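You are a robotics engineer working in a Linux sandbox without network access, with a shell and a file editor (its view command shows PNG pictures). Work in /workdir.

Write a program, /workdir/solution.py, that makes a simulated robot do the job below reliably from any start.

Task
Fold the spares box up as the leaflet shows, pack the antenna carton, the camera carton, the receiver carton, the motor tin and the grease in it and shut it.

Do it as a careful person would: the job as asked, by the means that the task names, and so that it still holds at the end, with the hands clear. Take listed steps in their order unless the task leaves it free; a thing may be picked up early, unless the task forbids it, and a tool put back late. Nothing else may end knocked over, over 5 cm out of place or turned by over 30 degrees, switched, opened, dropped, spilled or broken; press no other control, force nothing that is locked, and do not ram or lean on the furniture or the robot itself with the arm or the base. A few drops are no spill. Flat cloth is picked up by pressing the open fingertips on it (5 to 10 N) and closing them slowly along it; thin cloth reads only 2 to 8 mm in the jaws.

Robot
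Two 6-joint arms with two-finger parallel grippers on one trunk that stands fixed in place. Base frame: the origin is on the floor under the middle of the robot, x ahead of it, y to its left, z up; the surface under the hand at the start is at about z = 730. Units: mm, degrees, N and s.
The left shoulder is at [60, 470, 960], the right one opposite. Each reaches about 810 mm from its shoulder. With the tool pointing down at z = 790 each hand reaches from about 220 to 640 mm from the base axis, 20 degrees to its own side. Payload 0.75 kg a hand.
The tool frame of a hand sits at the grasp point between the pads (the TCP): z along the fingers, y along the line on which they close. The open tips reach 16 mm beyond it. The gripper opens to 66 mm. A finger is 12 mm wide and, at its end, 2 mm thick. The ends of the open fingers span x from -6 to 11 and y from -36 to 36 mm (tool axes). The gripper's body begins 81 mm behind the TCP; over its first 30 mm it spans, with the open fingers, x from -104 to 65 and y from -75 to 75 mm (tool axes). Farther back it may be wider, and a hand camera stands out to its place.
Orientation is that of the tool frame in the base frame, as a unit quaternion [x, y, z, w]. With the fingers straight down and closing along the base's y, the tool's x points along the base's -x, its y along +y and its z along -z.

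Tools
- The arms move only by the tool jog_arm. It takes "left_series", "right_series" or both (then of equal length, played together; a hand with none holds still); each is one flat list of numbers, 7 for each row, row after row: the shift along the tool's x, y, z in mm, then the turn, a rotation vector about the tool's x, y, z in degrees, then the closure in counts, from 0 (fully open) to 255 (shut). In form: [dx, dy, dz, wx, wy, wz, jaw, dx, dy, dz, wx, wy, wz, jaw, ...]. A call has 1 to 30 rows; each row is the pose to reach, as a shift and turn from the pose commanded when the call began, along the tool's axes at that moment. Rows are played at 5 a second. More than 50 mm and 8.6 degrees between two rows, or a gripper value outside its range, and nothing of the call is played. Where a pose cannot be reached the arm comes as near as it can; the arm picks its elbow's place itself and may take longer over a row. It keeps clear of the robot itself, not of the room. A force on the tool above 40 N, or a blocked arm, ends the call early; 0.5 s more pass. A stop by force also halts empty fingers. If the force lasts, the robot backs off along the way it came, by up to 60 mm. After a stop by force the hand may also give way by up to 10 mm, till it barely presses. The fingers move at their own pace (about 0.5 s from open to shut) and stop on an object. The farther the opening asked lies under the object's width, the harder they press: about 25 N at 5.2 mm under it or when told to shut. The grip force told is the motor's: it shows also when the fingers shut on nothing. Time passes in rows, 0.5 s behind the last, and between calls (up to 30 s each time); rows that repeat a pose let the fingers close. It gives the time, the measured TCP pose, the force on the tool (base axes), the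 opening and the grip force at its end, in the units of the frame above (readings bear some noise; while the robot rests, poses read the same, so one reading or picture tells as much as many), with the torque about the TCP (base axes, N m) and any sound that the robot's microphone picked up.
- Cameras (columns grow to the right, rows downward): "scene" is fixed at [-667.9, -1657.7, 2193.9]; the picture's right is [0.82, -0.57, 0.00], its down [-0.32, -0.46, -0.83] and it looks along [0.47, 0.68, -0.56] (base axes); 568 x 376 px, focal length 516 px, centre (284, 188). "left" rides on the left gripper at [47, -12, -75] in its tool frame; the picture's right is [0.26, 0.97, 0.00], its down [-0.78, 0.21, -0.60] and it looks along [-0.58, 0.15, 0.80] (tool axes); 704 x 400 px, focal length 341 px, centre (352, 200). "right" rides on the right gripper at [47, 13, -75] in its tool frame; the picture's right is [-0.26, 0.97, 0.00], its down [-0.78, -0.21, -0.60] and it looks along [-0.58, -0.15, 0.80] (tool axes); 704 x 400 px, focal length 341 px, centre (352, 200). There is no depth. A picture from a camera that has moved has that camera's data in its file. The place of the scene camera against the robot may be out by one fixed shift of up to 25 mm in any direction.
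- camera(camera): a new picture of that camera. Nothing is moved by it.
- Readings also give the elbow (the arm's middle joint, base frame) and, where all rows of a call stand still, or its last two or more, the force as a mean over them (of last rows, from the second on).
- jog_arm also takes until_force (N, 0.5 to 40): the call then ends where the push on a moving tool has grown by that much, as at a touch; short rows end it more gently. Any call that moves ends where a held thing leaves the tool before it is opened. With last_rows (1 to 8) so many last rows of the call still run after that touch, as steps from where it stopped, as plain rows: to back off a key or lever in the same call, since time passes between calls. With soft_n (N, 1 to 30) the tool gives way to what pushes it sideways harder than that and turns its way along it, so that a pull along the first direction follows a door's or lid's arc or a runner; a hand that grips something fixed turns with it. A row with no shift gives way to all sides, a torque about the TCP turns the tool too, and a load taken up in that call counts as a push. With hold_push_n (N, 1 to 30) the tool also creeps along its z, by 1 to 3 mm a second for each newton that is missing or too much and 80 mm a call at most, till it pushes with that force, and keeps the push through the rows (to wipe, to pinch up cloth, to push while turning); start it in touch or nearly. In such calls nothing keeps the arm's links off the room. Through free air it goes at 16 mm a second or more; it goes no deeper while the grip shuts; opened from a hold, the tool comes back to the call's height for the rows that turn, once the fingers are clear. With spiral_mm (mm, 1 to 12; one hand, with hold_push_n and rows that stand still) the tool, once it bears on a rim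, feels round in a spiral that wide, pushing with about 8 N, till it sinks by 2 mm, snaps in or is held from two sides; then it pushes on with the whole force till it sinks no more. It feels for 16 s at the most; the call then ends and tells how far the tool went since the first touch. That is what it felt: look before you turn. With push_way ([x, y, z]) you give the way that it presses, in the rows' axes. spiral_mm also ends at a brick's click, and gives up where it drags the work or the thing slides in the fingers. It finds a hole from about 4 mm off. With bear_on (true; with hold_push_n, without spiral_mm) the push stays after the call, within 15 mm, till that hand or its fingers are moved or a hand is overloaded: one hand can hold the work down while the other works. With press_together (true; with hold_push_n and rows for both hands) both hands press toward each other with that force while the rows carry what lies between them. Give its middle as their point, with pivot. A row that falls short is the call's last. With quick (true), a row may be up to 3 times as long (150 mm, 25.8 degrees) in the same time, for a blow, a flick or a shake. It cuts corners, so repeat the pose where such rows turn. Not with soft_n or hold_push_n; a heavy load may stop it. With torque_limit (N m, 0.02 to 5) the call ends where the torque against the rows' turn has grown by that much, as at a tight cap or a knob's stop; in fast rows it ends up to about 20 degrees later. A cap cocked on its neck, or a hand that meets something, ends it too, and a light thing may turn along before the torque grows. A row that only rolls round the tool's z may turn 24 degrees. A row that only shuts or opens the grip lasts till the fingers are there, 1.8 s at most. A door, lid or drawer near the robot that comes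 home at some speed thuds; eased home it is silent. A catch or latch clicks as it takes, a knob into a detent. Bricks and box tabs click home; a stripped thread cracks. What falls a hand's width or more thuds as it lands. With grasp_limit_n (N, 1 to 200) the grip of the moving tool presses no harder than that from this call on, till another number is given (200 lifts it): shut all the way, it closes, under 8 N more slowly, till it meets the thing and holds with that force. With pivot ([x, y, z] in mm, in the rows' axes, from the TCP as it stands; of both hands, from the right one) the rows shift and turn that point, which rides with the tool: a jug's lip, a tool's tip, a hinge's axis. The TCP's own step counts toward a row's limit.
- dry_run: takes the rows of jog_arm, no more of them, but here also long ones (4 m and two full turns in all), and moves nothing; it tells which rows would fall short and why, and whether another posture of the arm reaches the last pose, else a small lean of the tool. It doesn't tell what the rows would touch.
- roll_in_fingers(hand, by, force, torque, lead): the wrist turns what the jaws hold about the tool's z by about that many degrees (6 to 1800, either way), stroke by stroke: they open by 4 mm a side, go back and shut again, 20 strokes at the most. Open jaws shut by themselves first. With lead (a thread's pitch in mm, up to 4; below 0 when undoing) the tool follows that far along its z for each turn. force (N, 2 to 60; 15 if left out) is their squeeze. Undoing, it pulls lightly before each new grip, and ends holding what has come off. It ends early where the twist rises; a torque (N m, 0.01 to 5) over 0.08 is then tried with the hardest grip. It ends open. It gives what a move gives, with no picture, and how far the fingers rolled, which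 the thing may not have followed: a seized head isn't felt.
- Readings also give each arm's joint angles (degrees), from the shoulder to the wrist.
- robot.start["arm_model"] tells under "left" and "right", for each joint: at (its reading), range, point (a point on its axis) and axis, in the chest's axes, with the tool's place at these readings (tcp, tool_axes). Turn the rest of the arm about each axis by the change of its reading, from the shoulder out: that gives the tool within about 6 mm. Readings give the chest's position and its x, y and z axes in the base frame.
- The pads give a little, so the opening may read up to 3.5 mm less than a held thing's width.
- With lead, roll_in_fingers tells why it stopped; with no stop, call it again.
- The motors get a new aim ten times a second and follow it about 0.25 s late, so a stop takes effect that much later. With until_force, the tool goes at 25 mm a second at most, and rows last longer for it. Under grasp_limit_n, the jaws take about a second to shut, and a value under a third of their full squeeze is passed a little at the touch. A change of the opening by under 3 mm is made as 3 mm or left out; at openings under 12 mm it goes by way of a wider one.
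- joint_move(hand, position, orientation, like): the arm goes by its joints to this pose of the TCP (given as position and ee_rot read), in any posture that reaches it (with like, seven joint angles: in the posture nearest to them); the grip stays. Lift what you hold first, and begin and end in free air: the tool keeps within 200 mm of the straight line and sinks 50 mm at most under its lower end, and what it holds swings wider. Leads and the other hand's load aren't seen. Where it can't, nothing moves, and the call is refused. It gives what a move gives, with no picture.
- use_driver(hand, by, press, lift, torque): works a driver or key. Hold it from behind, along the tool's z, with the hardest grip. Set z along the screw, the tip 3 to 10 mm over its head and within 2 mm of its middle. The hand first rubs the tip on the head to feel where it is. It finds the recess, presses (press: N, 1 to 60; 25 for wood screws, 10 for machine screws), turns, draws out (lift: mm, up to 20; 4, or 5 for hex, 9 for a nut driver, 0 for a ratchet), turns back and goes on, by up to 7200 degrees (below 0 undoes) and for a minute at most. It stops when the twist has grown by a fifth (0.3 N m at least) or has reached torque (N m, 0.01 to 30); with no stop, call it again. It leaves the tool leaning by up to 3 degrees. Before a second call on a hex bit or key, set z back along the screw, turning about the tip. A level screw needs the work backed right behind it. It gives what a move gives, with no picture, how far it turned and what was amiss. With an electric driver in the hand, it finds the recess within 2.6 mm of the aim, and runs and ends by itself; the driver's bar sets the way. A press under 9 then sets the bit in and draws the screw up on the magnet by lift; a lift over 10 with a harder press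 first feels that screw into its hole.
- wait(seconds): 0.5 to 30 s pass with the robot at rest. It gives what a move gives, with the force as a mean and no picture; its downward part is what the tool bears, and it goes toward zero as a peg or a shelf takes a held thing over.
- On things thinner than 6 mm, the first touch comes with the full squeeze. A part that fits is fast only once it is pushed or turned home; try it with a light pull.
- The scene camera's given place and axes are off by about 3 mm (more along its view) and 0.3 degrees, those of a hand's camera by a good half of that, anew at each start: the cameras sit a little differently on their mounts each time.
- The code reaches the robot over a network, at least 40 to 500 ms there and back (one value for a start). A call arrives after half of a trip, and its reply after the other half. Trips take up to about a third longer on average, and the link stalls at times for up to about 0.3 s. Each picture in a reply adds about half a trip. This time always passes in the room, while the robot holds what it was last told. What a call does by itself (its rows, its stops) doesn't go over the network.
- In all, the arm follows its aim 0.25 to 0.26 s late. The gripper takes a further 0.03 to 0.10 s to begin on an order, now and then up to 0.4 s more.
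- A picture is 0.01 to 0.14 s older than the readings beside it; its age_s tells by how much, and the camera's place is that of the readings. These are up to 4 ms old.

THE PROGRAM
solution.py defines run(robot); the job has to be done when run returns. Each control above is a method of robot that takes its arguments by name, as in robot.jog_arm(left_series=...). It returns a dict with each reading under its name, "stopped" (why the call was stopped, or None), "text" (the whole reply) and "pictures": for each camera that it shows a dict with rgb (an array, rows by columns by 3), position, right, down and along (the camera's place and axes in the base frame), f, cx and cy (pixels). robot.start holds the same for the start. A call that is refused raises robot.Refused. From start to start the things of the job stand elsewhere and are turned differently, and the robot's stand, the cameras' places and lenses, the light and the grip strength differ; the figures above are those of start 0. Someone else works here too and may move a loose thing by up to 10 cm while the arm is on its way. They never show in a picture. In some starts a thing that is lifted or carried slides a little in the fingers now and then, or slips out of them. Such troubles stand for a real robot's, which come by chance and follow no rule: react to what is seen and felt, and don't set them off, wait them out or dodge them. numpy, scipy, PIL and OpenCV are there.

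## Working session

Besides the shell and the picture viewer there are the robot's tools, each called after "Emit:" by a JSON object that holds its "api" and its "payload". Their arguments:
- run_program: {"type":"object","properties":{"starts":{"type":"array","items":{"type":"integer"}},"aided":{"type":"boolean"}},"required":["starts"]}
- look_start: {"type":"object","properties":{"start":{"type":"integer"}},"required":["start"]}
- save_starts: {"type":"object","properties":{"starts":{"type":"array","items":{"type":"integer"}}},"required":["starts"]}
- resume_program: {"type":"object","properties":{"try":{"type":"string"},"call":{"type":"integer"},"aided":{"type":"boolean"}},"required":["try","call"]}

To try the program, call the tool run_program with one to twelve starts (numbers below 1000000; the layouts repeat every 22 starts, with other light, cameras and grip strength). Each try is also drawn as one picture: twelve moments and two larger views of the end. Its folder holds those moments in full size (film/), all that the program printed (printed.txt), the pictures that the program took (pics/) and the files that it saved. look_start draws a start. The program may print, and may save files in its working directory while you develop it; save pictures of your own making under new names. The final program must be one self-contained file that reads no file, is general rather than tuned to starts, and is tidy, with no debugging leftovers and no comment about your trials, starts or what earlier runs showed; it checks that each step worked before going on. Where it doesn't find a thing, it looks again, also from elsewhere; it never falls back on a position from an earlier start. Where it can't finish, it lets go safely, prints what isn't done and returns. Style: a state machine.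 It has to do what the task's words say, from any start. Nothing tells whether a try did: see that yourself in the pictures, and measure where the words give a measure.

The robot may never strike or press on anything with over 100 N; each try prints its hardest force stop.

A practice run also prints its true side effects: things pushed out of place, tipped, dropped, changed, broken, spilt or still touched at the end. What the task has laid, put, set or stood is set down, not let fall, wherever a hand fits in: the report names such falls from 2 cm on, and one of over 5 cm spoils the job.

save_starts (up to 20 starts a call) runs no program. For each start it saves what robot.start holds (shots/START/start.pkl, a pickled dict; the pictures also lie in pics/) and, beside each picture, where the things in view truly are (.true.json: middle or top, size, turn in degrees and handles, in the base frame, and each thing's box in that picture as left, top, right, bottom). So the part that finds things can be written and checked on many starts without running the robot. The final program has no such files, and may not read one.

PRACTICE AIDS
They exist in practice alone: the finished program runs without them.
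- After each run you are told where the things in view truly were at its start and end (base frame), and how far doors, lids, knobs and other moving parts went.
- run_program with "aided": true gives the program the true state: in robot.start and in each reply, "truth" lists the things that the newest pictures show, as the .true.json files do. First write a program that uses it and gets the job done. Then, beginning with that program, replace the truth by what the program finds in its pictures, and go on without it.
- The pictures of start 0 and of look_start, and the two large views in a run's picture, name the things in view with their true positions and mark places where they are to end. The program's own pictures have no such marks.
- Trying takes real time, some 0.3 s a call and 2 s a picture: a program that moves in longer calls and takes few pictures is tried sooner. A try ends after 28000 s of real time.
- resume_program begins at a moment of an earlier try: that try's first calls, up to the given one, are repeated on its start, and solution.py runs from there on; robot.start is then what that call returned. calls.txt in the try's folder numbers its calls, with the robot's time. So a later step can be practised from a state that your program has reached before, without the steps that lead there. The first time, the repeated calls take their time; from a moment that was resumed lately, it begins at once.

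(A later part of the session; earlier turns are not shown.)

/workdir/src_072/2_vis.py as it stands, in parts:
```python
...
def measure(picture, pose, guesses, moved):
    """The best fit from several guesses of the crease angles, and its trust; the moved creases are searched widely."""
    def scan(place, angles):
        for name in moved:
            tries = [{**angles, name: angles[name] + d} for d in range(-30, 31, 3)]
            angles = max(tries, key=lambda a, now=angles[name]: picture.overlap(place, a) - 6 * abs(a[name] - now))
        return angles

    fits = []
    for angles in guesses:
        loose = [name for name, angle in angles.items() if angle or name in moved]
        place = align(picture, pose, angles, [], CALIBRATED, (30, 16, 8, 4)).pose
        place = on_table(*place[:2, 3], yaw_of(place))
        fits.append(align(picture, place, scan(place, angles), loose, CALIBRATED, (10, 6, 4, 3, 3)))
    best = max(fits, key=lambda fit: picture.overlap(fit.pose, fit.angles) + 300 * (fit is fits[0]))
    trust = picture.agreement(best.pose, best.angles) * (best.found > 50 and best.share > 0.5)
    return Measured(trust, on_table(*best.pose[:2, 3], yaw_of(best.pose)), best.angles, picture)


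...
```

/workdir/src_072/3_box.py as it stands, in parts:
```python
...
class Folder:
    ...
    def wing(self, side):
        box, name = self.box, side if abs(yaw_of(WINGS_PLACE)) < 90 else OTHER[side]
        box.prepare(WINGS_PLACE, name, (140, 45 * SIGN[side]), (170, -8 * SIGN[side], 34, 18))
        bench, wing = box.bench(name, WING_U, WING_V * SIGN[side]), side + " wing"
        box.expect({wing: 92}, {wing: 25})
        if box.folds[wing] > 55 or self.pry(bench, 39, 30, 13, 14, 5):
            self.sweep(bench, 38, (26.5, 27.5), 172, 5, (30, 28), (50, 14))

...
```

```bash
cd /workdir && cat src/4_job.py
```

```text
# ------------------------------------------------------------------------------------------- handling the spares

def in_work_area(points, box):
    """Which table points the card or the hands will sweep while the box is moved and folded."""
    flat = np.vstack(MODEL.solids(np.eye(4), {}))
    swept = np.vstack([apply(pose, flat)[:, :2] for pose in glide(box, SIDES_PLACE, 2)])
    hull = cv2.convexHull(swept.astype(np.float32))
    dragged = np.array([cv2.pointPolygonTest(hull, (float(x), float(y)), True) > -15 for x, y in points[:, :2]])
    x, y = points[:, :2].T
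    return dragged | ((x < 470) & (y > -255) & (y < 300)) | ((np.hypot(x - 326, y + 15) < 300) & (y > -190))


class Stock:
    """Where the spares are, and the ways to move them."""

    SURVEY = ((450, 150), (450, 380), (560, 260), (330, 260), (540, 40), (360, 40))
    MAP_CENTRE, MAP_HALF, MAP_CELL = np.array([450.0, 0.0]), 140, 4.0
    HOVER = at(25, 0, -80)

    def __init__(self, rig, cameras, box):
        self.rig, self.cameras, self.box = rig, cameras, box
        self.places, self.bare = {}, None
        self.in_hand, self.astray = None, None
        self.set_in, self.tries, self.misses = set(), Counter(), 0

    def spot(self, picture, spare):
        """A spare's pose in a picture, whether it stands on the table, on the card or on another spare."""
        floor = self.places[spare][2, 3] - TABLE if spare in self.places else 0
        if floor > 10:
            return find_spare(picture, spare, floor)
        pose = find_spare(picture, spare)
        if pose is not None and (np.abs(self.in_box(pose[:3, 3])[:2] - (75, 0)) < (145, SIDE_V)).all():
            return find_spare(picture, spare, CARD)
        return pose

    def survey(self):
        """Looks the table over for the spares and for bare places."""
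        pictures, views = [], {}
        for name in sorted(SIGN, key=lambda name: abs(self.rig.hands[name].pose[1, 3])):
            self.rig.rest(OTHER[name])
            for x, y in self.SURVEY[:2]:
                pictures.append(self.cameras.look(name, (x, y * SIGN[name]), 280))
        for picture, spare in product(pictures, SPARES):
            pose = self.spot(picture, spare)
            if pose is not None:
                views.setdefault(spare, []).append((np.linalg.norm((pose - picture.camera)[:3, 3]), pose))
        self.places = {spare: min(found, key=lambda view: view[0])[1] for spare, found in views.items()}
        self.bare = bare_table(pictures, self.MAP_CENTRE, self.MAP_HALF, self.MAP_CELL)
        for spare in SPARES:
            if spare not in self.places:
                self.locate(spare)

    def peer(self, spare, name, target, height):
        """Looks for a spare from as straight above a place as the hand can."""
        self.rig.rest(OTHER[name])
        picture = self.cameras.look(name, target, height, attitudes=((33, 0), (33, 12), (25, 0), (25, 15), *Cameras.ATTITUDES))
        return None if picture is None else self.spot(picture, spare)

    def locate(self, spare):
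        """Finds a spare where it was last, in the box or anywhere on the table, and measures it from close by."""
        aside = 35 * min(self.misses, 1) * ray(137 * self.misses)
        looks = [(spare.hand, self.box.pose[:2, 3] + aside, 220)]
        looks += [(name, aside + (x, y * SIGN[name]), 240) for name in (spare.hand, OTHER[spare.hand]) for x, y in self.SURVEY[::-1]]
        if spare in self.places:
            last = self.places[spare][:2, 3]
            self.places[spare] = on_table(*last)
            looks = [(spare.hand, last + aside, 150), (spare.hand, last + (40, 0), 260), *looks]
        for name, target, height in looks:
            pose = self.peer(spare, name, target, height)
            if pose is not None:
                closer = self.peer(spare, name, pose[:2, 3], 150) if np.linalg.norm(pose[:2, 3] - target) > 25 else None
                self.places[spare] = pose if closer is None else closer
                if spare is self.astray and self.cover(spare) > 0.3:
                    self.places[spare] = raised(self.places[spare], 15)
                return
        self.misses += 1
        raise Trouble(f"the {spare.name} is not to be seen")

    def in_box(self, points):
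        return apply(inverse(self.box.pose), points)

    def outline(self, spare, scale=1.0):
        return apply(self.places[spare], spare.solid() * scale)

    def others(self, spare):
        return [self.outline(other) for other in self.places if other is not spare]

    def cover(self, spare, scale=1.0):
        """The largest share of a spare's outline, at this scale, that another spare has in common with it."""
        outline = self.outline(spare, scale)
        return max((common_area(outline, other) for other in self.others(spare)), default=0) / (np.prod(spare.size[:2]) * scale ** 2)

    def is_in_the_way(self, spare):
        shoulder = self.rig.hands[spare.hand].arm.shoulder
        far = np.linalg.norm((self.places[spare][:3, 3] - shoulder)[:2]) > 560
        return far or in_work_area(self.outline(spare), self.box.pose).any()

    def slot(self, spare):
        """A spare's place in the box; it gives way by half to where its neighbours have come to stand."""
        shifts = [sum(self.in_box(self.places[each][:3, 3])[axis] - each.slot[axis] for each in neighbours if each in self.set_in)
                  for axis, neighbours in enumerate((spare.behind, spare.beside))]
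        return self.box.pose @ at(*spare.slot + np.clip(np.divide(shifts, 2), -4, 4), CARD)

    def off_slot(self, spare):
        """How far a spare is from its slot: along u, towards the middle of the box, and in yaw."""
        step = step_between(self.slot(spare), self.places[spare])
        return step[0], -step[1] * np.sign(spare.slot[1]), 0 if spare.round else (step[5] + 90) % 180 - 90

    def is_packed(self, spare):
        """Whether a spare stands where it leaves room for the later ones and for the wings and the flap."""
        back, inward, turn = self.off_slot(spare)
        u, v, _ = self.in_box(self.outline(spare)).T
        slack = 3 if self.tries[SPARES[-1]] else 1 + max(self.tries[spare] - 1, 0) / 2
        return (spare in self.set_in and max(back / 5, inward / 4, abs(turn) / 5) < slack
                and u.min() > -47 - slack / 2 and u.max() < 61 and np.abs(v).max() < 73)

    def can_slide(self, spare):
        """Whether a spare stands on the floor of the box with a free way to its slot."""
        u, v, z = self.in_box(self.places[spare][:3, 3])
        way = np.vstack([self.outline(spare, 0.8), apply(self.slot(spare), spare.solid() * 0.8)])
        return (abs(u) < 55 and abs(v) < 80 and z < 10 and abs(self.off_slot(spare)[2]) < 30
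                and not any(common_area(way, other) for other in self.others(spare)))

    def free_spots(self, spare):
        """Bare places outside the work area, the handiest first."""
        steps = np.arange(-self.MAP_HALF, self.MAP_HALF + 1) * self.MAP_CELL
        points = np.stack(np.meshgrid(*(self.MAP_CENTRE[:, None] + steps), indexing="ij"), -1)[::2, ::2].reshape(-1, 2)
        room = cv2.distanceTransform(self.bare, cv2.DIST_L2, 5)[::2, ::2].ravel() * self.MAP_CELL
        radius = np.hypot(*spare.size[:2]) / 2
        for other in SPARES:
            if other is not spare and other in self.places:
                gap = np.linalg.norm(points - self.places[other][:2, 3], axis=1) - np.hypot(*other.size[:2]) / 2
                room = np.minimum(room, gap)
        reach = np.linalg.norm(points - self.rig.hands[spare.hand].arm.shoulder[:2], axis=1)
        usable = (room > radius + 8) & (reach < 550) & (points[:, 0] > 330) & (np.abs(points[:, 1]) < 470)
        points, cost = points[usable], (0.05 * reach + np.maximum(radius + 24 - room, 0) * 4)[usable]
        for angle in range(0, 360, 45):
            outside = ~in_work_area(points + (radius + 8) * ray(angle), self.box.pose) if len(points) else []
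            points, cost = points[outside], cost[outside]
        return points[np.argsort(cost)]

    def obstacles(self, spare):
        """The other spares and the standing panels of card that are close to a spare."""
        walls = [solid for solid in MODEL.solids(self.box.pose, self.box.folds) if solid[:, 2].max() > TABLE + 20]
        return [solid for solid in self.others(spare) + walls if common_area(solid, self.outline(spare, 3))]

    def plan(self, spare, goal, exact):
        """Tool poses that take a spare to a goal, and its width between the jaws. An exact goal also fixes its yaw."""
        arm, start = self.rig.hands[spare.hand].arm, self.places[spare]
        length, width, height = spare.size
        turns = (0, 180) if exact or spare.round or length > 58 else (0, 180, 90, 270)
        pitches = (0, 10, -10, 18, -18, 28, -28, 38, -38)[:5 if exact else 9]
        options = product(pitches, (0,) if exact else (0, 10, -10, 20, -20, 26, -26), turns,
                          range(0, 360, 15) if spare.round else (0, 180), (0,) if exact else (0, 30, -30, 60, -60, 90, -90))
        clear = 68 if self.box.folds[HEM[0]] > 45 else 42
        choices = []
        for pitch, roll, turn, spin, twist in options:
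            source = start @ rz(spin)
            target = goal if exact else on_table(*goal[:2, 3], yaw_of(source) + twist)
            yaws = [(yaw_of(pose) + turn + 180) % 360 - 180 for pose in (source, target)]
            cost = abs(pitch) + 3 * abs(roll) + 20 * (turn % 180 > 0) + 0.1 * abs(yaws[0] - yaws[1]) + 0.05 * np.abs(yaws).sum()
            choices.append((cost, len(choices), source, target, pitch, roll, turn))
        for obstacles, (_, _, source, target, pitch, roll, turn) in product((self.obstacles(spare), []), sorted(choices)):
            across = length if turn % 180 else width
            depth = max(height - (11 if exact else 14), 2 + (across / 2 + 8) * abs(np.sin(np.radians(roll))))
            grasp = at(0, 0, depth) @ rz(turn) @ rx(roll) @ ry(pitch) @ DOWN @ FINGERTIPS
            fingers = [apply(source @ grasp, block((-10, 17), side * (across / 2 + np.array([4, 16])), (16,))) for side in (1, -1)]
            if any(common_area(*pair) for pair in product(fingers, obstacles)) or arm.room([source @ grasp], across + 16) < 4:
                continue
            path = [pose @ grasp for pose in (source, *(raised(pose, clear) for pose in glide(source, target)), target)]
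            if arm.room(path, across + 16) > 4 and arm.room([path[0] @ self.HOVER]) > 2:
                return path, across
        raise Trouble(f"the {spare.name} cannot be reached")

    def approach(self, spare, goal, exact):
        """Brings the hand over a spare and looks at it there, till it is where it was thought to be."""
        self.rig.rest(OTHER[spare.hand])
        path, across = self.plan(spare, goal, exact)
        for _ in range(4):
            before = path[0]
            self.rig.go(spare.hand, Way(before @ self.HOVER, 66), clear=100, exact=False)
            pose = self.spot(self.cameras.take(spare.hand), spare)
            if pose is None:
                self.locate(spare)
            else:
                self.places[spare] = pose
            path, across = self.plan(spare, goal, exact)
            if apart(path[0], before)[0] < (5 if pose is None else 25):
                break
        return path, across

    def check_grip(self, spare, across):
        if not across - 8 < self.rig.hands[spare.hand].gap < across + 6:
            raise Trouble(f"the {spare.name} is not well in the fingers")

    def take(self, spare, source, across):
        """Comes down beside a spare and grips it."""
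        name, hand = spare.hand, self.rig.hands[spare.hand]
        opening = min(across + (8 if spare in self.set_in else 16), 66)
        self.rig.go(name, Way(raised(source, 52), opening), clear=60, exact=False)
        self.astray = spare
        self.set_in.discard(spare)
        self.rig.lower(name, Way(source, opening), 34, 19)
        if hand.pose[2, 3] > source[2, 3] + 3.5:
            self.rig.play({name: [Way(source, opening, (0, 0, -4))]})
        if hand.pose[2, 3] > source[2, 3] + 6:
            raise Trouble(f"the fingers did not get down beside the {spare.name}")
        self.in_hand = spare, across, source
        self.rig.play({name: [Way(source, across - 12)]}, dwell=3)
        self.check_grip(spare, across)

    def move(self, spare, goal, exact):
        name, hand = spare.hand, self.rig.hands[spare.hand]
        path, across = self.approach(spare, goal, exact)
        self.take(spare, path[0], across)
        off_centre = at(*step_between(path[0], hand.pose)[:3] * (1, 0, 1))
        path, shut = [pose @ off_centre for pose in path], across - 12
        self.rig.play({name: [Way(path[1], shut)]}, step=12)
        self.check_grip(spare, across)
        self.rig.play({name: [Way(pose, shut) for pose in path[2:-1]]}, step=22, turn=8, free=True)
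        self.check_grip(spare, across)
        self.rig.lower(name, Way(raised(path[-1], -0.5), shut), *((54, 40, 27) if exact else (20,)))
        self.check_grip(spare, across)
        if hand.pose[2, 3] > path[-1][2, 3] + 13:
            raise Trouble(f"the {spare.name} came down on something")
        self.in_hand, self.places[spare] = None, goal
        self.rig.play({name: [Way(path[-1], across + 5)] * 3 + [Way(raised(path[-1], 70), across + 5)]}, step=10)

    def put_back(self):
        """Sets a spare that is still in the fingers down where it came from; one that has slipped out lies below them."""
        spare, across, source = self.in_hand
        hand = self.rig.hands[spare.hand]
        if hand.gap < across - 8:
            self.places[spare] = on_table(*hand.pose[:2, 3])
        elif apart(hand.pose, source)[0] > 8:
            self.rig.go(spare.hand, Way(raised(source, 15), across - 12), clear=85)
            self.rig.press(spare.hand, [Way(raised(source, z), across - 12) for z in (10, 5, 0)], 12)
        self.in_hand = None
        self.rig.play({spare.hand: [Way(hand.pose, min(across + 9, 66))] * 3}, free=True)

    def park(self, spare):
        spots = self.free_spots(spare)
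        if not len(spots):
            raise Trouble(f"there is no room for the {spare.name}")
        cell = np.round((spots[0] - self.MAP_CENTRE) / self.MAP_CELL).astype(int) + self.MAP_HALF
        self.bare[tuple(cell)] = 0
        self.move(spare, on_table(*spots[0]), exact=False)
        self.locate(spare)
        self.astray = None

    def slide(self, spare):
        """The right fingertips drag a spare to its slot by its top, while the left hand holds the box by the lid."""
        self.box.prepare(self.box.pose, "right", (10, 0), (170, 0, 30, 12))
        self.review()
        if self.is_packed(spare):
            return
        goal, arm = self.slot(spare), self.rig.hands["right"].arm
        start = on_table(*self.places[spare][:2, 3], yaw_of(goal) + self.off_slot(spare)[2])
        paths = [[pose @ at(0, 0, CARD + spare.size[2]) @ rz(turn) @ DOWN @ FINGERTIPS for pose in glide(start, goal, 3)]
                 for turn in (0, 180)]
        self.box.expect()
        self.rig.drag({"right": max(paths, key=arm.room)}, spare.size[1] / 2 - 7)
        self.places[spare] = goal

    def pack(self, spare):
        self.tries[spare] += 1
        if self.can_slide(spare) and self.tries[spare] % 5:
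            self.slide(spare)
        else:
            self.box.watch = spare.hand, 10, 0
            self.box.expect()
            self.move(spare, self.slot(spare), exact=True)
        self.astray = None
        self.set_in.add(spare)

    def retrieve(self, make_room=False):
        """Finds the spare whose move was cut short. It is parked to make room, or if it may lie or lean on another."""
        self.locate(self.astray)
        if make_room or self.cover(self.astray, 1.25) > 0:
            self.park(self.astray)
        self.astray = None

    def review(self):
        """Measures the spares that are in or at the box, in the newest picture of it or else one by one."""
        for spare in SPARES:
            if apart(self.places[spare], self.box.pose)[0] < 170:
                pose = self.spot(self.box.picture, spare)
                if pose is None:
                    self.locate(spare)
                else:
                    self.places[spare] = pose


# ------------------------------------------------------------------------------------------------------- the job

class State(Enum):
    CALIBRATE = "find the flat box"
    CLEAR = "make room for folding"
    SIDES = "fold the sides up"
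    EARS = "fold the ears in"
    HEM = "fold and lock the front wall"
    FLAP = "crease the lid's flap"
    WINGS = "crease the lid's wings"
    PACK = "pack the spares"
    SHUT = "shut the lid"
    DONE = "done"


class Job:
    """The state machine. A visit to a state checks what has been reached, then does one action or moves on."""

    VISITS, TROUBLES = 24, 7

    def __init__(self, robot):
        self.rig = Rig(robot)
        self.cameras = Cameras(self.rig)
        self.box = Box(self.rig, self.cameras)
        self.folder = Folder(self.rig, self.box)
        self.stock = Stock(self.rig, self.cameras, self.box)
        self.state, self.visits, self.troubles, self.felt = State.CALIBRATE, Counter(), Counter(), set()

    def calibrate(self):
        for name, hand in self.rig.hands.items():
            hand.arm.errors = Arm.PERFECT
            self.rig.swing(name, at(330, 300 * SIGN[name], 1000) @ DOWN)
        self.box.calibrate()
        return State.CLEAR

    def clear(self):
        stock = self.stock
        if stock.bare is None or len(stock.places) < len(SPARES):
            stock.survey()
        if stock.astray:
            stock.retrieve()
        in_the_way = [spare for spare in SPARES if stock.is_in_the_way(spare)]
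        if not in_the_way:
            self.box.expect()
            self.rig.rest("right")
            return State.SIDES
        stock.park(max(in_the_way, key=lambda spare: (spare.hand, spare.size[0])))
        return State.CLEAR

    def sides(self):
        self.box.inspect()
        for name in ("right", "left"):
            if self.box.folds[name + " side"] < 76:
                self.folder.side(name)
                return State.SIDES
        return State.EARS

    def ears(self):
        self.box.inspect()
        for name in ("left", "right"):
            if self.box.folds[name + " back ear"] < 55:
                self.folder.ear(name, "back")
            elif name + " back ear" not in self.felt:
                if self.folder.flatten_back_ear(name):
                    self.felt.add(name + " back ear")
            elif self.box.folds[name + " front ear"] < 55:
                self.folder.ear(name, "front")
            else:
                continue
            return State.EARS
        return State.HEM

    def hem(self):
        self.box.inspect()
        front, top, inner = (self.box.folds[name] for name in HEM)
        if "tabs" in self.felt and front > 80:
            return State.FLAP
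        if top + inner > 25:
            if self.folder.lock_hem():
                self.felt.add("tabs")
        elif front > 30:
            self.folder.crease_wall_top()
        else:
            self.folder.raise_front()
        return State.HEM

    def flap(self):
        self.box.inspect()
        if self.box.folds["flap"] > 48:
            return State.WINGS
        self.folder.flap()
        return State.FLAP

    def wings(self):
        self.box.inspect()
        for side in SIGN:
            if self.box.folds[side + " wing"] < 84:
                self.folder.wing(side)
                return State.WINGS
        return State.PACK

    def pack(self):
        box, stock = self.box, self.stock
        if box.hold or not box.is_at(PACKING_PLACE, 2.5):
            box.let_go()
            box.watch = "left", 30, 0
            box.bring(PACKING_PLACE)
        box.inspect()
        if stock.astray:
            box.expect()
            stock.retrieve(make_room=not box.is_at(PACKING_PLACE, 2.5))
            return State.PACK
        stock.review()
        for spare in SPARES:
            if not stock.is_packed(spare):
                stock.pack(spare)
                return State.PACK
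        return State.SHUT

    def shut(self):
        self.box.inspect()
        back, lid, flap = (self.box.folds[name] for name in LID)
        if back > 82 and back + lid > 176 and flap > 60:
            return State.DONE
        if back < 12:
            self.folder.raise_back()
        else:
            self.folder.shut()
        return State.SHUT

    def let_go(self):
        """Sets down what is carried, opens the fingers and draws both hands back."""
        if self.stock.in_hand:
            self.stock.put_back()
        for name, hand in self.rig.hands.items():
            hand.settle()
            if hand.pose[2, 3] < TABLE + 130:
                gap = max(hand.gap, 20) if hand.gap > 1 else 0
                ways = [Way(hand.arm.within_reach(hand.pose @ at(0, 0, -back)), gap) for back in (0, 0, 0, 45)]
                self.rig.play({name: ways}, step=12, grasp_limit_n=200)
        self.box.let_go()

    def step(self):
        """One visit to the present state."""
        self.visits[self.state] += 1
        try:
            self.state = getattr(self, self.state.name.lower())()
        except Trouble as trouble:
            print(f"Trouble while trying to {self.state.value}: {trouble}")
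            self.troubles[self.state] += 1
            self.recover()

    def recover(self):
        for _ in range(3):
            try:
                return self.let_go()
            except Trouble as trouble:
                print(f"Trouble while letting go: {trouble}")
        return None

    def run(self):
        while self.state is not State.DONE:
            if self.visits[self.state] >= self.VISITS or self.troubles[self.state] >= self.TROUBLES:
                states = list(State)
                print("Not done: " + "; ".join(state.value for state in states[states.index(self.state):-1]))
                break
            self.step()
        else:
            print("The box is folded, packed and shut.")
        self.recover()


def run(robot):
    Job(robot).run()
```

```bash
cd /workdir && sed -i 's/+ 300 \* (fit is fits\[0\]))/+ 70 * (fit is fits[0]))/' src/2_vis.py && sed -i 's/if box.folds\[wing\] > 55 or self.pry/if box.folds[wing] > 65 or self.pry/' src/3_box.py && grep -n "fit is fits\|folds\[wing\]" src/*.py && ./build.sh dev && cat dev/regress.py | head -60; ls runs | tail -15; cat tr.sh
```

```text
src/2_vis.py:263:    best = max(fits, key=lambda fit: picture.overlap(fit.pose, fit.angles) + 70 * (fit is fits[0]))
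src/3_box.py:416:        if box.folds[wing] > 65 or self.pry(bench, 39, 30, 13, 14, 5):
1838 dev/prog.py
import sys,glob,numpy as np
sys.path.insert(0,'/workdir/dev')
import shots as S, prog as P
for run in sys.argv[1:]:
    o=''
    for sh in S.load(run):
        if 'inspect' in sh['where'] and sh['guesses'] and sh['n']>250:
            m=P.measure(S.pic(sh),sh['pose'],sh['guesses'],sh['moved']); o+=f" {m.trust*100:.0f}"
    print(run,o)
069_start19
070_start19
071_start19
072_start111
072_start114
072_start115
072_start116
072_start117
072_start118
072_start119
072_start120
072_start121
072_start122
072_start125
072_start126
#!/bin/bash
# tr.sh [run folder or latest] : compact trace
d=${1:-$(ls -d /workdir/runs/* | tail -1)}; [ -d "$d" ] || d=/workdir/runs/$d
sed 's/prepare\///; s/hem_bench\///' $d/trace.txt | grep -v -E "(go/go|rest/go|let_go/rest|inspect/look) \|[LR] e=[^|]* g=[0-9.]*$" | cut -c1-${W:-175}
```

```bash
cd /workdir && W=190 ./tr.sh 072_start120 | awk '/STATE.*HEM/{f=1} /STATE.*FLAP/{f=0} f' | tail -45
```

```text
(no output)
```

```bash
cd /workdir && grep -n "== " runs/072_start120/trace.txt | head -50; ls runs/072_start120
```

```text
1:== CALIBRATE 0 at call 0
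37:== CLEAR 0 at call 36
65:== CLEAR 1 at call 60
80:== CLEAR 2 at call 74
82:== SIDES 0 at call 75
163:== SIDES 1 at call 155
195:== SIDES 2 at call 186
198:== EARS 0 at call 188
206:== EARS 1 at call 195
214:== EARS 2 at call 202
224:== EARS 3 at call 211
242:== EARS 4 at call 228
251:== EARS 5 at call 236
263:== EARS 6 at call 247
266:== HEM 0 at call 249
302:== HEM 1 at call 284
310:== HEM 2 at call 291
349:== HEM 3 at call 329
352:== FLAP 0 at call 331
386:== FLAP 1 at call 364
395:== FLAP 2 at call 372
410:== FLAP 3 at call 386
413:== WINGS 0 at call 388
442:== WINGS 1 at call 416
456:== WINGS 2 at call 429
487:== WINGS 3 at call 459
490:== PACK 0 at call 461
518:== PACK 1 at call 488
537:== PACK 2 at call 505
556:== PACK 3 at call 521
577:== PACK 4 at call 538
598:== PACK 5 at call 554
606:== SHUT 0 at call 556
620:== SHUT 1 at call 569
635:== SHUT 2 at call 583
calls.txt
ckpt.pkl
film
film.png
im_005.png
im_007.png
im_009.png
im_011.png
im_013.png
im_015.png
im_018.png
im_020.png
im_023.png
im_025.png
im_027.png
im_029.png
im_031.png
im_034.png
im_036.png
im_038.png
im_040.png
im_043.png
im_045.png
im_048.png
im_060.png
im_062.png
im_074.png
im_077.png
im_088.png
im_101.png
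im_115.png
im_126.png
im_134.png
im_157.png
im_166.png
im_188.png
im_197.png
im_205.png
im_213.png
im_221.png
im_230.png
im_239.png
im_249.png
im_254.png
im_262.png
im_271.png
im_286.png
im_293.png
im_301.png
im_331.png
im_345.png
im_354.png
im_366.png
im_374.png
im_388.png
im_398.png
im_406.png
im_418.png
im_431.png
im_440.png
im_461.png
im_473.png
im_476.png
im_490.png
im_493.png
im_507.png
im_509.png
im_523.png
im_526.png
im_540.png
im_542.png
im_556.png
im_571.png
im_585.png
joints.pkl
pics
printed.txt
shots.pkl
solution.py
trace.txt
```

```bash
cd /workdir && sed -n 310,352p runs/072_start120/trace.txt | cut -c1-230; echo; awk '/== HEM 2/{f=1} /== FLAP 0/{f=0} f' runs/072_start119/trace.txt | cut -c1-230
```

```text
== HEM 2 at call 291
#292 639s inspect/look |R e=[-2.7 2.1 -0.8] F=[-4 -7 -0] g=65.7
  #293 fit trust=0.988 0.2s err=[0.2 -0.6 -0.4] LBE:96/91 RBE:96/91 FW:28/29 WT:43/46 IW:5/1
#294 642s let_go/rest/go |R e=[-1.0 0.2 -0.9] F=[6 3 -0] g=65.7
#295 644s prepare/let_go/rest |L e=[-0.4 0.8 2.4] F=[4 -6 -7] g=0.0
#296 648s let_go/rest/go |L e=[0.3 5.1 1.5] F=[6 -3 -1] g=0.0
#297 651s prepare/go/go |L e=[-0.4 -1.1 -0.1] F=[-3 5 4] g=0.0
#298 653s lock_hem/hem_bench/prepare |L e=[0.4 -3.6 1.2] F=[-7 9 22] g=0.0 box=[336 -51 731]@90
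#299 654s prepare/press/press |L e=[0.6 -3.8 1.1] F=[-6 8 26] g=0.0
#300 657s prepare/inspect/look |R e=[0.7 -1.2 2.2] F=[-4 -7 -2] g=65.7
  #301 fit trust=0.988 0.0s err=[1.1 0.4 -0.5] LBE:96/91 RBE:96/91 IW:5/1
#302 660s roll_hem/go/go |R e=[0.8 -2.7 0.4] F=[0 1 3] g=53.4
#303 661s roll_hem/go/go |R e=[0.1 -1.1 -0.7] F=[-4 -3 2] g=53.4
#304 662s roll_hem/go/go |R e=[0.6 -0.7 -1.5] F=[5 4 -4] g=53.4
#305 667s lock_hem/roll_hem |R e=[-1.7 3.4 0.5] F=[-4 -5 4] g=36.2 RS=90 LFE=90 FW=87 WT=90 IW=48 RFE=90
#306 669s lock_hem/insist/insist |R e=[0.6 -1.6 3.4] F=[2 2 1] g=29.1 STOPPED stopped in row 4 (right hand): the held thing left the tool; the commanded pose  FW=89 WT=98 IW=56
#307 670s lock_hem/insist/insist |L e=[2.5 -1.3 2.2] F=[4 -4 4] g=0.0 |R e=[3.9 4.1 8.7] F=[-5 -10 2] g=29.0 box=[339 -47 734]@91/2 BW=2 IW=55
#308 671s lock_hem/insist/insist |R e=[4.7 4.1 9.2] F=[2 -1 2] g=23.8 WT=96 IW=63
#309 672s lock_hem/insist/insist |R e=[4.5 4.8 8.2] F=[6 5 -3] g=19.1 box=[339 -45 732]@91/1 BW=1 FW=90 WT=79 IW=85
#310 674s lock_hem/insist/insist |R e=[4.9 3.1 7.5] F=[5 5 -3] g=8.5 WT=69 IW=111
#311 675s lock_hem/insist/insist |R e=[4.6 4.1 7.4] F=[7 7 -3] g=8.4
#312 676s lock_hem/insist/insist |R e=[4.7 4.2 7.4] F=[6 6 -3] g=8.4
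#313 677s lock_hem/insist/insist |R e=[3.1 4.6 7.5] F=[-3 -7 0] g=8.4 WT=71 IW=109
#314 678s lock_hem/insist/insist |R e=[2.9 4.5 8.0] F=[-3 -6 1] g=8.5 WT=73 IW=107
#315 679s lock_hem/insist/insist |R e=[2.5 4.9 7.6] F=[6 6 -5] g=8.4
#316 681s lock_hem/insist/insist |R e=[1.7 4.1 7.7] F=[2 2 -5] g=8.4
#317 682s lock_hem/insist/insist |R e=[2.1 6.3 10.3] F=[-4 -8 2] g=30.0 WT=74 IW=104
#318 683s lock_hem/insist/insist |R e=[4.5 5.0 10.2] F=[2 1 2] g=22.6 box=[339 -43 731]@90 WT=76 IW=103
#319 684s lock_hem/insist/insist |R e=[3.5 3.9 6.2] F=[6 7 -4] g=14.6 WT=77 IW=102
#320 685s lock_hem/insist/insist |R e=[3.9 4.5 6.6] F=[6 6 0] g=8.6
#321 686s lock_hem/insist/insist |R e=[3.6 5.4 6.9] F=[6 7 1] g=8.6 IW=103
#322 687s lock_hem/insist/insist |R e=[1.9 5.0 6.9] F=[6 9 0] g=8.6
#323 688s lock_hem/insist/insist |R e=[1.6 5.8 7.1] F=[-6 -8 1] g=8.5 WT=79 IW=102
#324 689s lock_hem/insist/insist |R e=[1.5 5.7 7.6] F=[-5 -7 2] g=8.6 HEARD click, click
#325 691s lock_hem/insist/insist |R e=[1.6 5.6 7.0] F=[6 6 -5] g=8.5
#326 693s lock_hem/insist/insist |R e=[0.4 4.9 6.8] F=[2 4 -6] g=8.5 box=[337 -43 732]@90
#327 695s lock_hem |R e=[1.7 4.9 9.1] F=[0 1 -4] g=23.5 IW=100
#328 697s lock_hem |R e=[2.1 5.2 9.8] F=[-1 0 3] g=0.0
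#329 700s lock_hem |R e=[2.2 5.8 9.8] F=[0 0 -5] g=0.0
== HEM 3 at call 329
#330 702s inspect/look |R e=[-1.5 3.0 11.5] F=[1 1 -4] g=65.9 LS=90
  #331 fit trust=0.994 0.1s err=[-0.3 -0.4 -0.6] LS:86/90 LFE:84/90 RFE:84/90 LBE:96/91 RBE:96/91 WT:90/79 IW:89/100
== FLAP 0 at call 331

== HEM 2 at call 283
#284 656s inspect/look |R e=[-0.8 -2.1 -0.5] F=[-6 -7 -1] g=65.5 LFE=80
  #285 fit trust=0.988 0.1s err=[-0.6 0.0 -1.1] LBE:98/92 RBE:99/92 FW:45/40 WT:0/9
#286 660s crease_wall_top/go/go |R e=[4.1 2.0 0.2] F=[-4 -3 4] g=30.4
#287 661s crease_wall_top/go/go |R e=[1.2 0.2 -1.8] F=[6 2 -5] g=30.4
#288 662s crease_wall_top/go/go |R e=[-0.1 -0.3 -0.8] F=[6 2 -6] g=30.4
#289 665s crease_wall_top |R e=[-0.4 -1.3 0.8] F=[-5 -4 4] g=2.2 FW=47 WT=0 IW=-3
#290 668s crease_wall_top |R e=[0.4 -0.0 7.2] F=[-7 -8 10] g=2.2 FW=24 WT=76 IW=6
#291 671s crease_wall_top |R e=[-2.7 -1.0 1.2] F=[3 4 -4] g=20.2 FW=32 WT=37 IW=1
== HEM 3 at call 291
#292 674s inspect/look |R e=[-3.1 -0.5 0.9] F=[-5 -7 -1] g=66.0
  #293 fit trust=0.991 0.1s err=[0.6 0.0 -0.9] RFE:78/81 LBE:98/92 RBE:99/92 FW:30/32 WT:40/37 IW:-0/1
#294 677s let_go/rest/go |R e=[0.4 1.0 0.9] F=[7 3 -0] g=66.0
#295 678s prepare/let_go/rest |L e=[1.1 0.9 1.2] F=[4 -7 -6] g=0.0
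#296 682s let_go/rest/go |L e=[-1.4 3.4 0.0] F=[6 -3 -1] g=0.0
#297 686s prepare/go/go |L e=[1.5 -1.0 2.4] F=[-2 4 5] g=0.0
#298 687s prepare/go/go |L e=[0.4 0.3 -0.5] F=[1 -0 3] g=0.0
#299 689s lock_hem/hem_bench/prepare |L e=[1.4 -1.6 0.9] F=[-3 5 20] g=0.0
#300 690s prepare/press/press |L e=[1.5 -1.7 0.8] F=[-5 6 24] g=0.0
#301 692s prepare/inspect/look |R e=[0.6 -0.6 0.6] F=[-6 -7 -1] g=66.0
  #302 fit trust=0.990 0.0s err=[-0.4 -0.6 -0.8] RFE:78/81 LBE:98/92 RBE:99/92 WT:40/37
#303 696s roll_hem/go/go |R e=[1.3 0.2 2.6] F=[2 1 3] g=55.1
#304 697s roll_hem/go/go |R e=[0.6 -0.1 0.1] F=[1 0 3] g=55.1
#305 702s lock_hem/roll_hem |R e=[-1.3 1.8 0.0] F=[-5 -4 6] g=35.9 RFE=90 RS=90 FW=88 WT=98 LFE=90 IW=40
#306 704s lock_hem/insist/insist |R e=[0.8 -1.9 1.3] F=[-7 -10 6] g=29.1 IW=58
#307 705s lock_hem/insist/insist |R e=[1.0 -1.3 1.9] F=[1 2 8] g=25.0 RFE=91 FW=91 WT=89 LFE=91 IW=69
#308 706s lock_hem/insist/insist |R e=[1.3 -3.0 3.1] F=[-0 -2 4] g=16.7 RFE=90 WT=72 LFE=90 IW=97
#309 708s lock_hem/insist/insist |R e=[1.7 -4.2 3.6] F=[1 0 7] g=8.8 WT=69 IW=111
#310 709s lock_hem/insist/insist |R e=[1.9 -3.3 3.5] F=[1 -0 7] g=8.5
#311 710s lock_hem/insist/insist |R e=[1.9 -3.1 3.4] F=[0 1 7] g=8.5
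#312 711s lock_hem/insist/insist |R e=[1.8 -2.3 3.1] F=[-5 -9 12] g=8.5 box=[337 -61 731]@90 WT=72 IW=108
#313 712s lock_hem/insist/insist |R e=[2.0 -2.4 2.8] F=[-6 -10 13] g=8.8 WT=76 IW=104
#314 714s lock_hem/insist/insist |R e=[2.1 -2.5 2.8] F=[4 2 1] g=8.7
#315 716s lock_hem/insist/insist |R e=[2.0 -2.7 2.4] F=[1 2 -2] g=8.7 WT=79 IW=102
#316 717s lock_hem/insist/insist |R e=[0.5 -1.3 0.4] F=[-5 -6 2] g=29.6 FW=90 IW=100
#317 718s lock_hem/insist/insist |R e=[2.2 -3.8 -1.4] F=[4 3 2] g=21.8
#318 719s lock_hem/insist/insist |R e=[2.1 -5.3 -3.2] F=[6 7 -5] g=13.9 HEARD click, click WT=80 IW=99
#319 720s lock_hem/insist/insist |R e=[1.9 -4.6 -2.4] F=[7 7 -0] g=8.7 IW=100
#320 722s lock_hem/insist/insist |R e=[1.9 -3.5 -2.4] F=[6 6 -1] g=8.5
#321 722s lock_hem/insist/insist |R e=[1.8 -3.3 -2.5] F=[7 6 -1] g=8.3
#322 724s lock_hem/insist/insist |R e=[1.6 -2.5 -2.5] F=[-4 -6 2] g=8.3 FW=90
#323 725s lock_hem/insist/insist |R e=[1.6 -2.8 -2.1] F=[-3 -6 0] g=8.7
#324 726s lock_hem/insist/insist |R e=[1.5 -2.9 -2.3] F=[7 7 -7] g=8.5
#325 729s lock_hem/insist/insist |R e=[1.4 -3.1 -2.2] F=[2 2 -7] g=8.5
#326 731s lock_hem |R e=[-0.1 -1.9 -1.4] F=[1 1 -6] g=24.5 FW=90 IW=99
#327 733s lock_hem |R e=[-2.8 -4.1 -2.7] F=[-3 -2 3] g=0.0
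#328 736s lock_hem |R e=[-0.0 -0.7 -1.6] F=[1 -1 -4] g=0.0 WT=93 IW=86
== HEM 4 at call 328
#329 738s inspect/look |R e=[-1.3 -0.1 1.6] F=[0 -1 -5] g=66.0 LS=90
  #330 fit trust=0.995 0.1s err=[0.4 -0.2 -0.7] LS:86/90 LFE:83/90 RFE:83/90 LBE:98/92 RBE:99/92 WT:90/93 IW:89/86
```

```bash
cd /workdir && grep -h "STOPPED" runs/07*/trace.txt runs/06*/trace.txt | cut -c1-330 | head -40; grep -n "left the tool" runs/072_start120/calls.txt | cut -c1-600
```

```text
#560 1219s pack/move |R e=[-0.6 -0.9 -5.0] F=[-1 -1 -0] g=33.4 STOPPED stopped in row 6 (right hand): the held thing left the tool; the commanded pose  motor=[433 -299 741]@-41
#553 1197s shut |L e=[-1.9 -1.7 0.4] F=[1 -1 1] g=61.2 |R e=[1.7 -19.8 -36.6] F=[-1 -0 2] g=4.8 STOPPED stopped in row 5 (right hand): the held thing left the tool; the commanded pose  box=[334 -31 731]@91 antenna=[280 -26 743]@90 camera=[380 -56 743]@1 receiver=[324 -48 742]@-89 motor=[375 -6 744]@-157 grease=[321 4 743]@-37 LB
#306 669s lock_hem/insist/insist |R e=[0.6 -1.6 3.4] F=[2 2 1] g=29.1 STOPPED stopped in row 4 (right hand): the held thing left the tool; the commanded pose  FW=89 WT=98 IW=56
#336 728s lock_hem/insist/insist |R e=[3.4 -0.5 2.6] F=[3 3 3] g=29.7 STOPPED stopped in row 4 (right hand): the held thing left the tool; the commanded pose  IW=55
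#339 712s lock_hem/insist/insist |R e=[3.2 -1.5 1.9] F=[4 5 2] g=29.4 STOPPED stopped in row 4 (right hand): the held thing left the tool; the commanded pose  IW=57
#535 1128s wing/sweep |L e=[19.7 35.4 1.0] F=[2 -1 -2] g=46.8 STOPPED stopped in row 22 (left hand): the force on the tool passed its limit at 40 N (t box=[488 -27 732]@176 RW=4
#506 1017s flap/xpry/push_on |L e=[1.2 4.9 0.4] F=[2 -2 1] g=17.8 |R e=[2.0 3.2 0.4] F=[-2 -2 5] g=0.0 STOPPED stopped in row 7 (left hand): the force on the tool passed its limit at 40 N (th
#537 1075s flap/xpry/push_on |L e=[0.2 -1.3 0.4] F=[2 0 2] g=18.4 |R e=[0.2 1.9 0.5] F=[-1 -3 5] g=0.0 STOPPED stopped in row 8 (left hand): the force on the tool passed its limit at 40 N (th
#325 694s lock_hem/insist/insist |R e=[3.1 -5.2 2.5] F=[-1 -1 0] g=13.2 STOPPED stopped in row 2 (right hand): the held thing left the tool; the commanded pose  FW=90 WT=70 IW=105
#525 1129s move/arrive/lower |R e=[5.3 -3.7 5.3] F=[-1 -2 3] g=33.6 STOPPED stopped in row 3 (right hand): the held thing left the tool; the commanded pose  box=[305 93 731]@97 camera=[351 73 743]@95 receiver=[263 66 742]@-82 motor=[347 6 741]@2 WT=94 IW=85
#297 701s lock_hem/insist/insist |R e=[1.2 -5.5 2.1] F=[-1 -1 -0] g=14.2 STOPPED stopped in row 2 (right hand): the held thing left the tool; the commanded pose  WT=70 IW=108
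#392 875s flap/pry/push_on |L e=[-0.3 7.1 -0.2] F=[0 -0 4] g=24.3 |R e=[3.1 4.1 0.5] F=[0 1 1] g=0.0 STOPPED stopped in row 6 (left hand): the force on the tool passed its limit at 40 N (th
#536 1120s pack/move/lower |R e=[1.4 -0.2 13.2] F=[2 5 1] g=33.9 STOPPED stopped in row 1 (right hand): the held thing left the tool; the commanded pose  motor=[378 -9 744]@-8
#307 738s lock_hem/insist/insist |R e=[1.6 -0.4 2.7] F=[-2 -4 1] g=28.8 STOPPED stopped in row 4 (right hand): the held thing left the tool; the commanded pose  FW=90 IW=56
#320 714s lock_hem/insist/insist |R e=[0.5 -1.6 2.5] F=[6 10 -2] g=30.4 STOPPED stopped in row 4 (right hand): the held thing left the tool; the commanded pose  IW=56 FW=89
```

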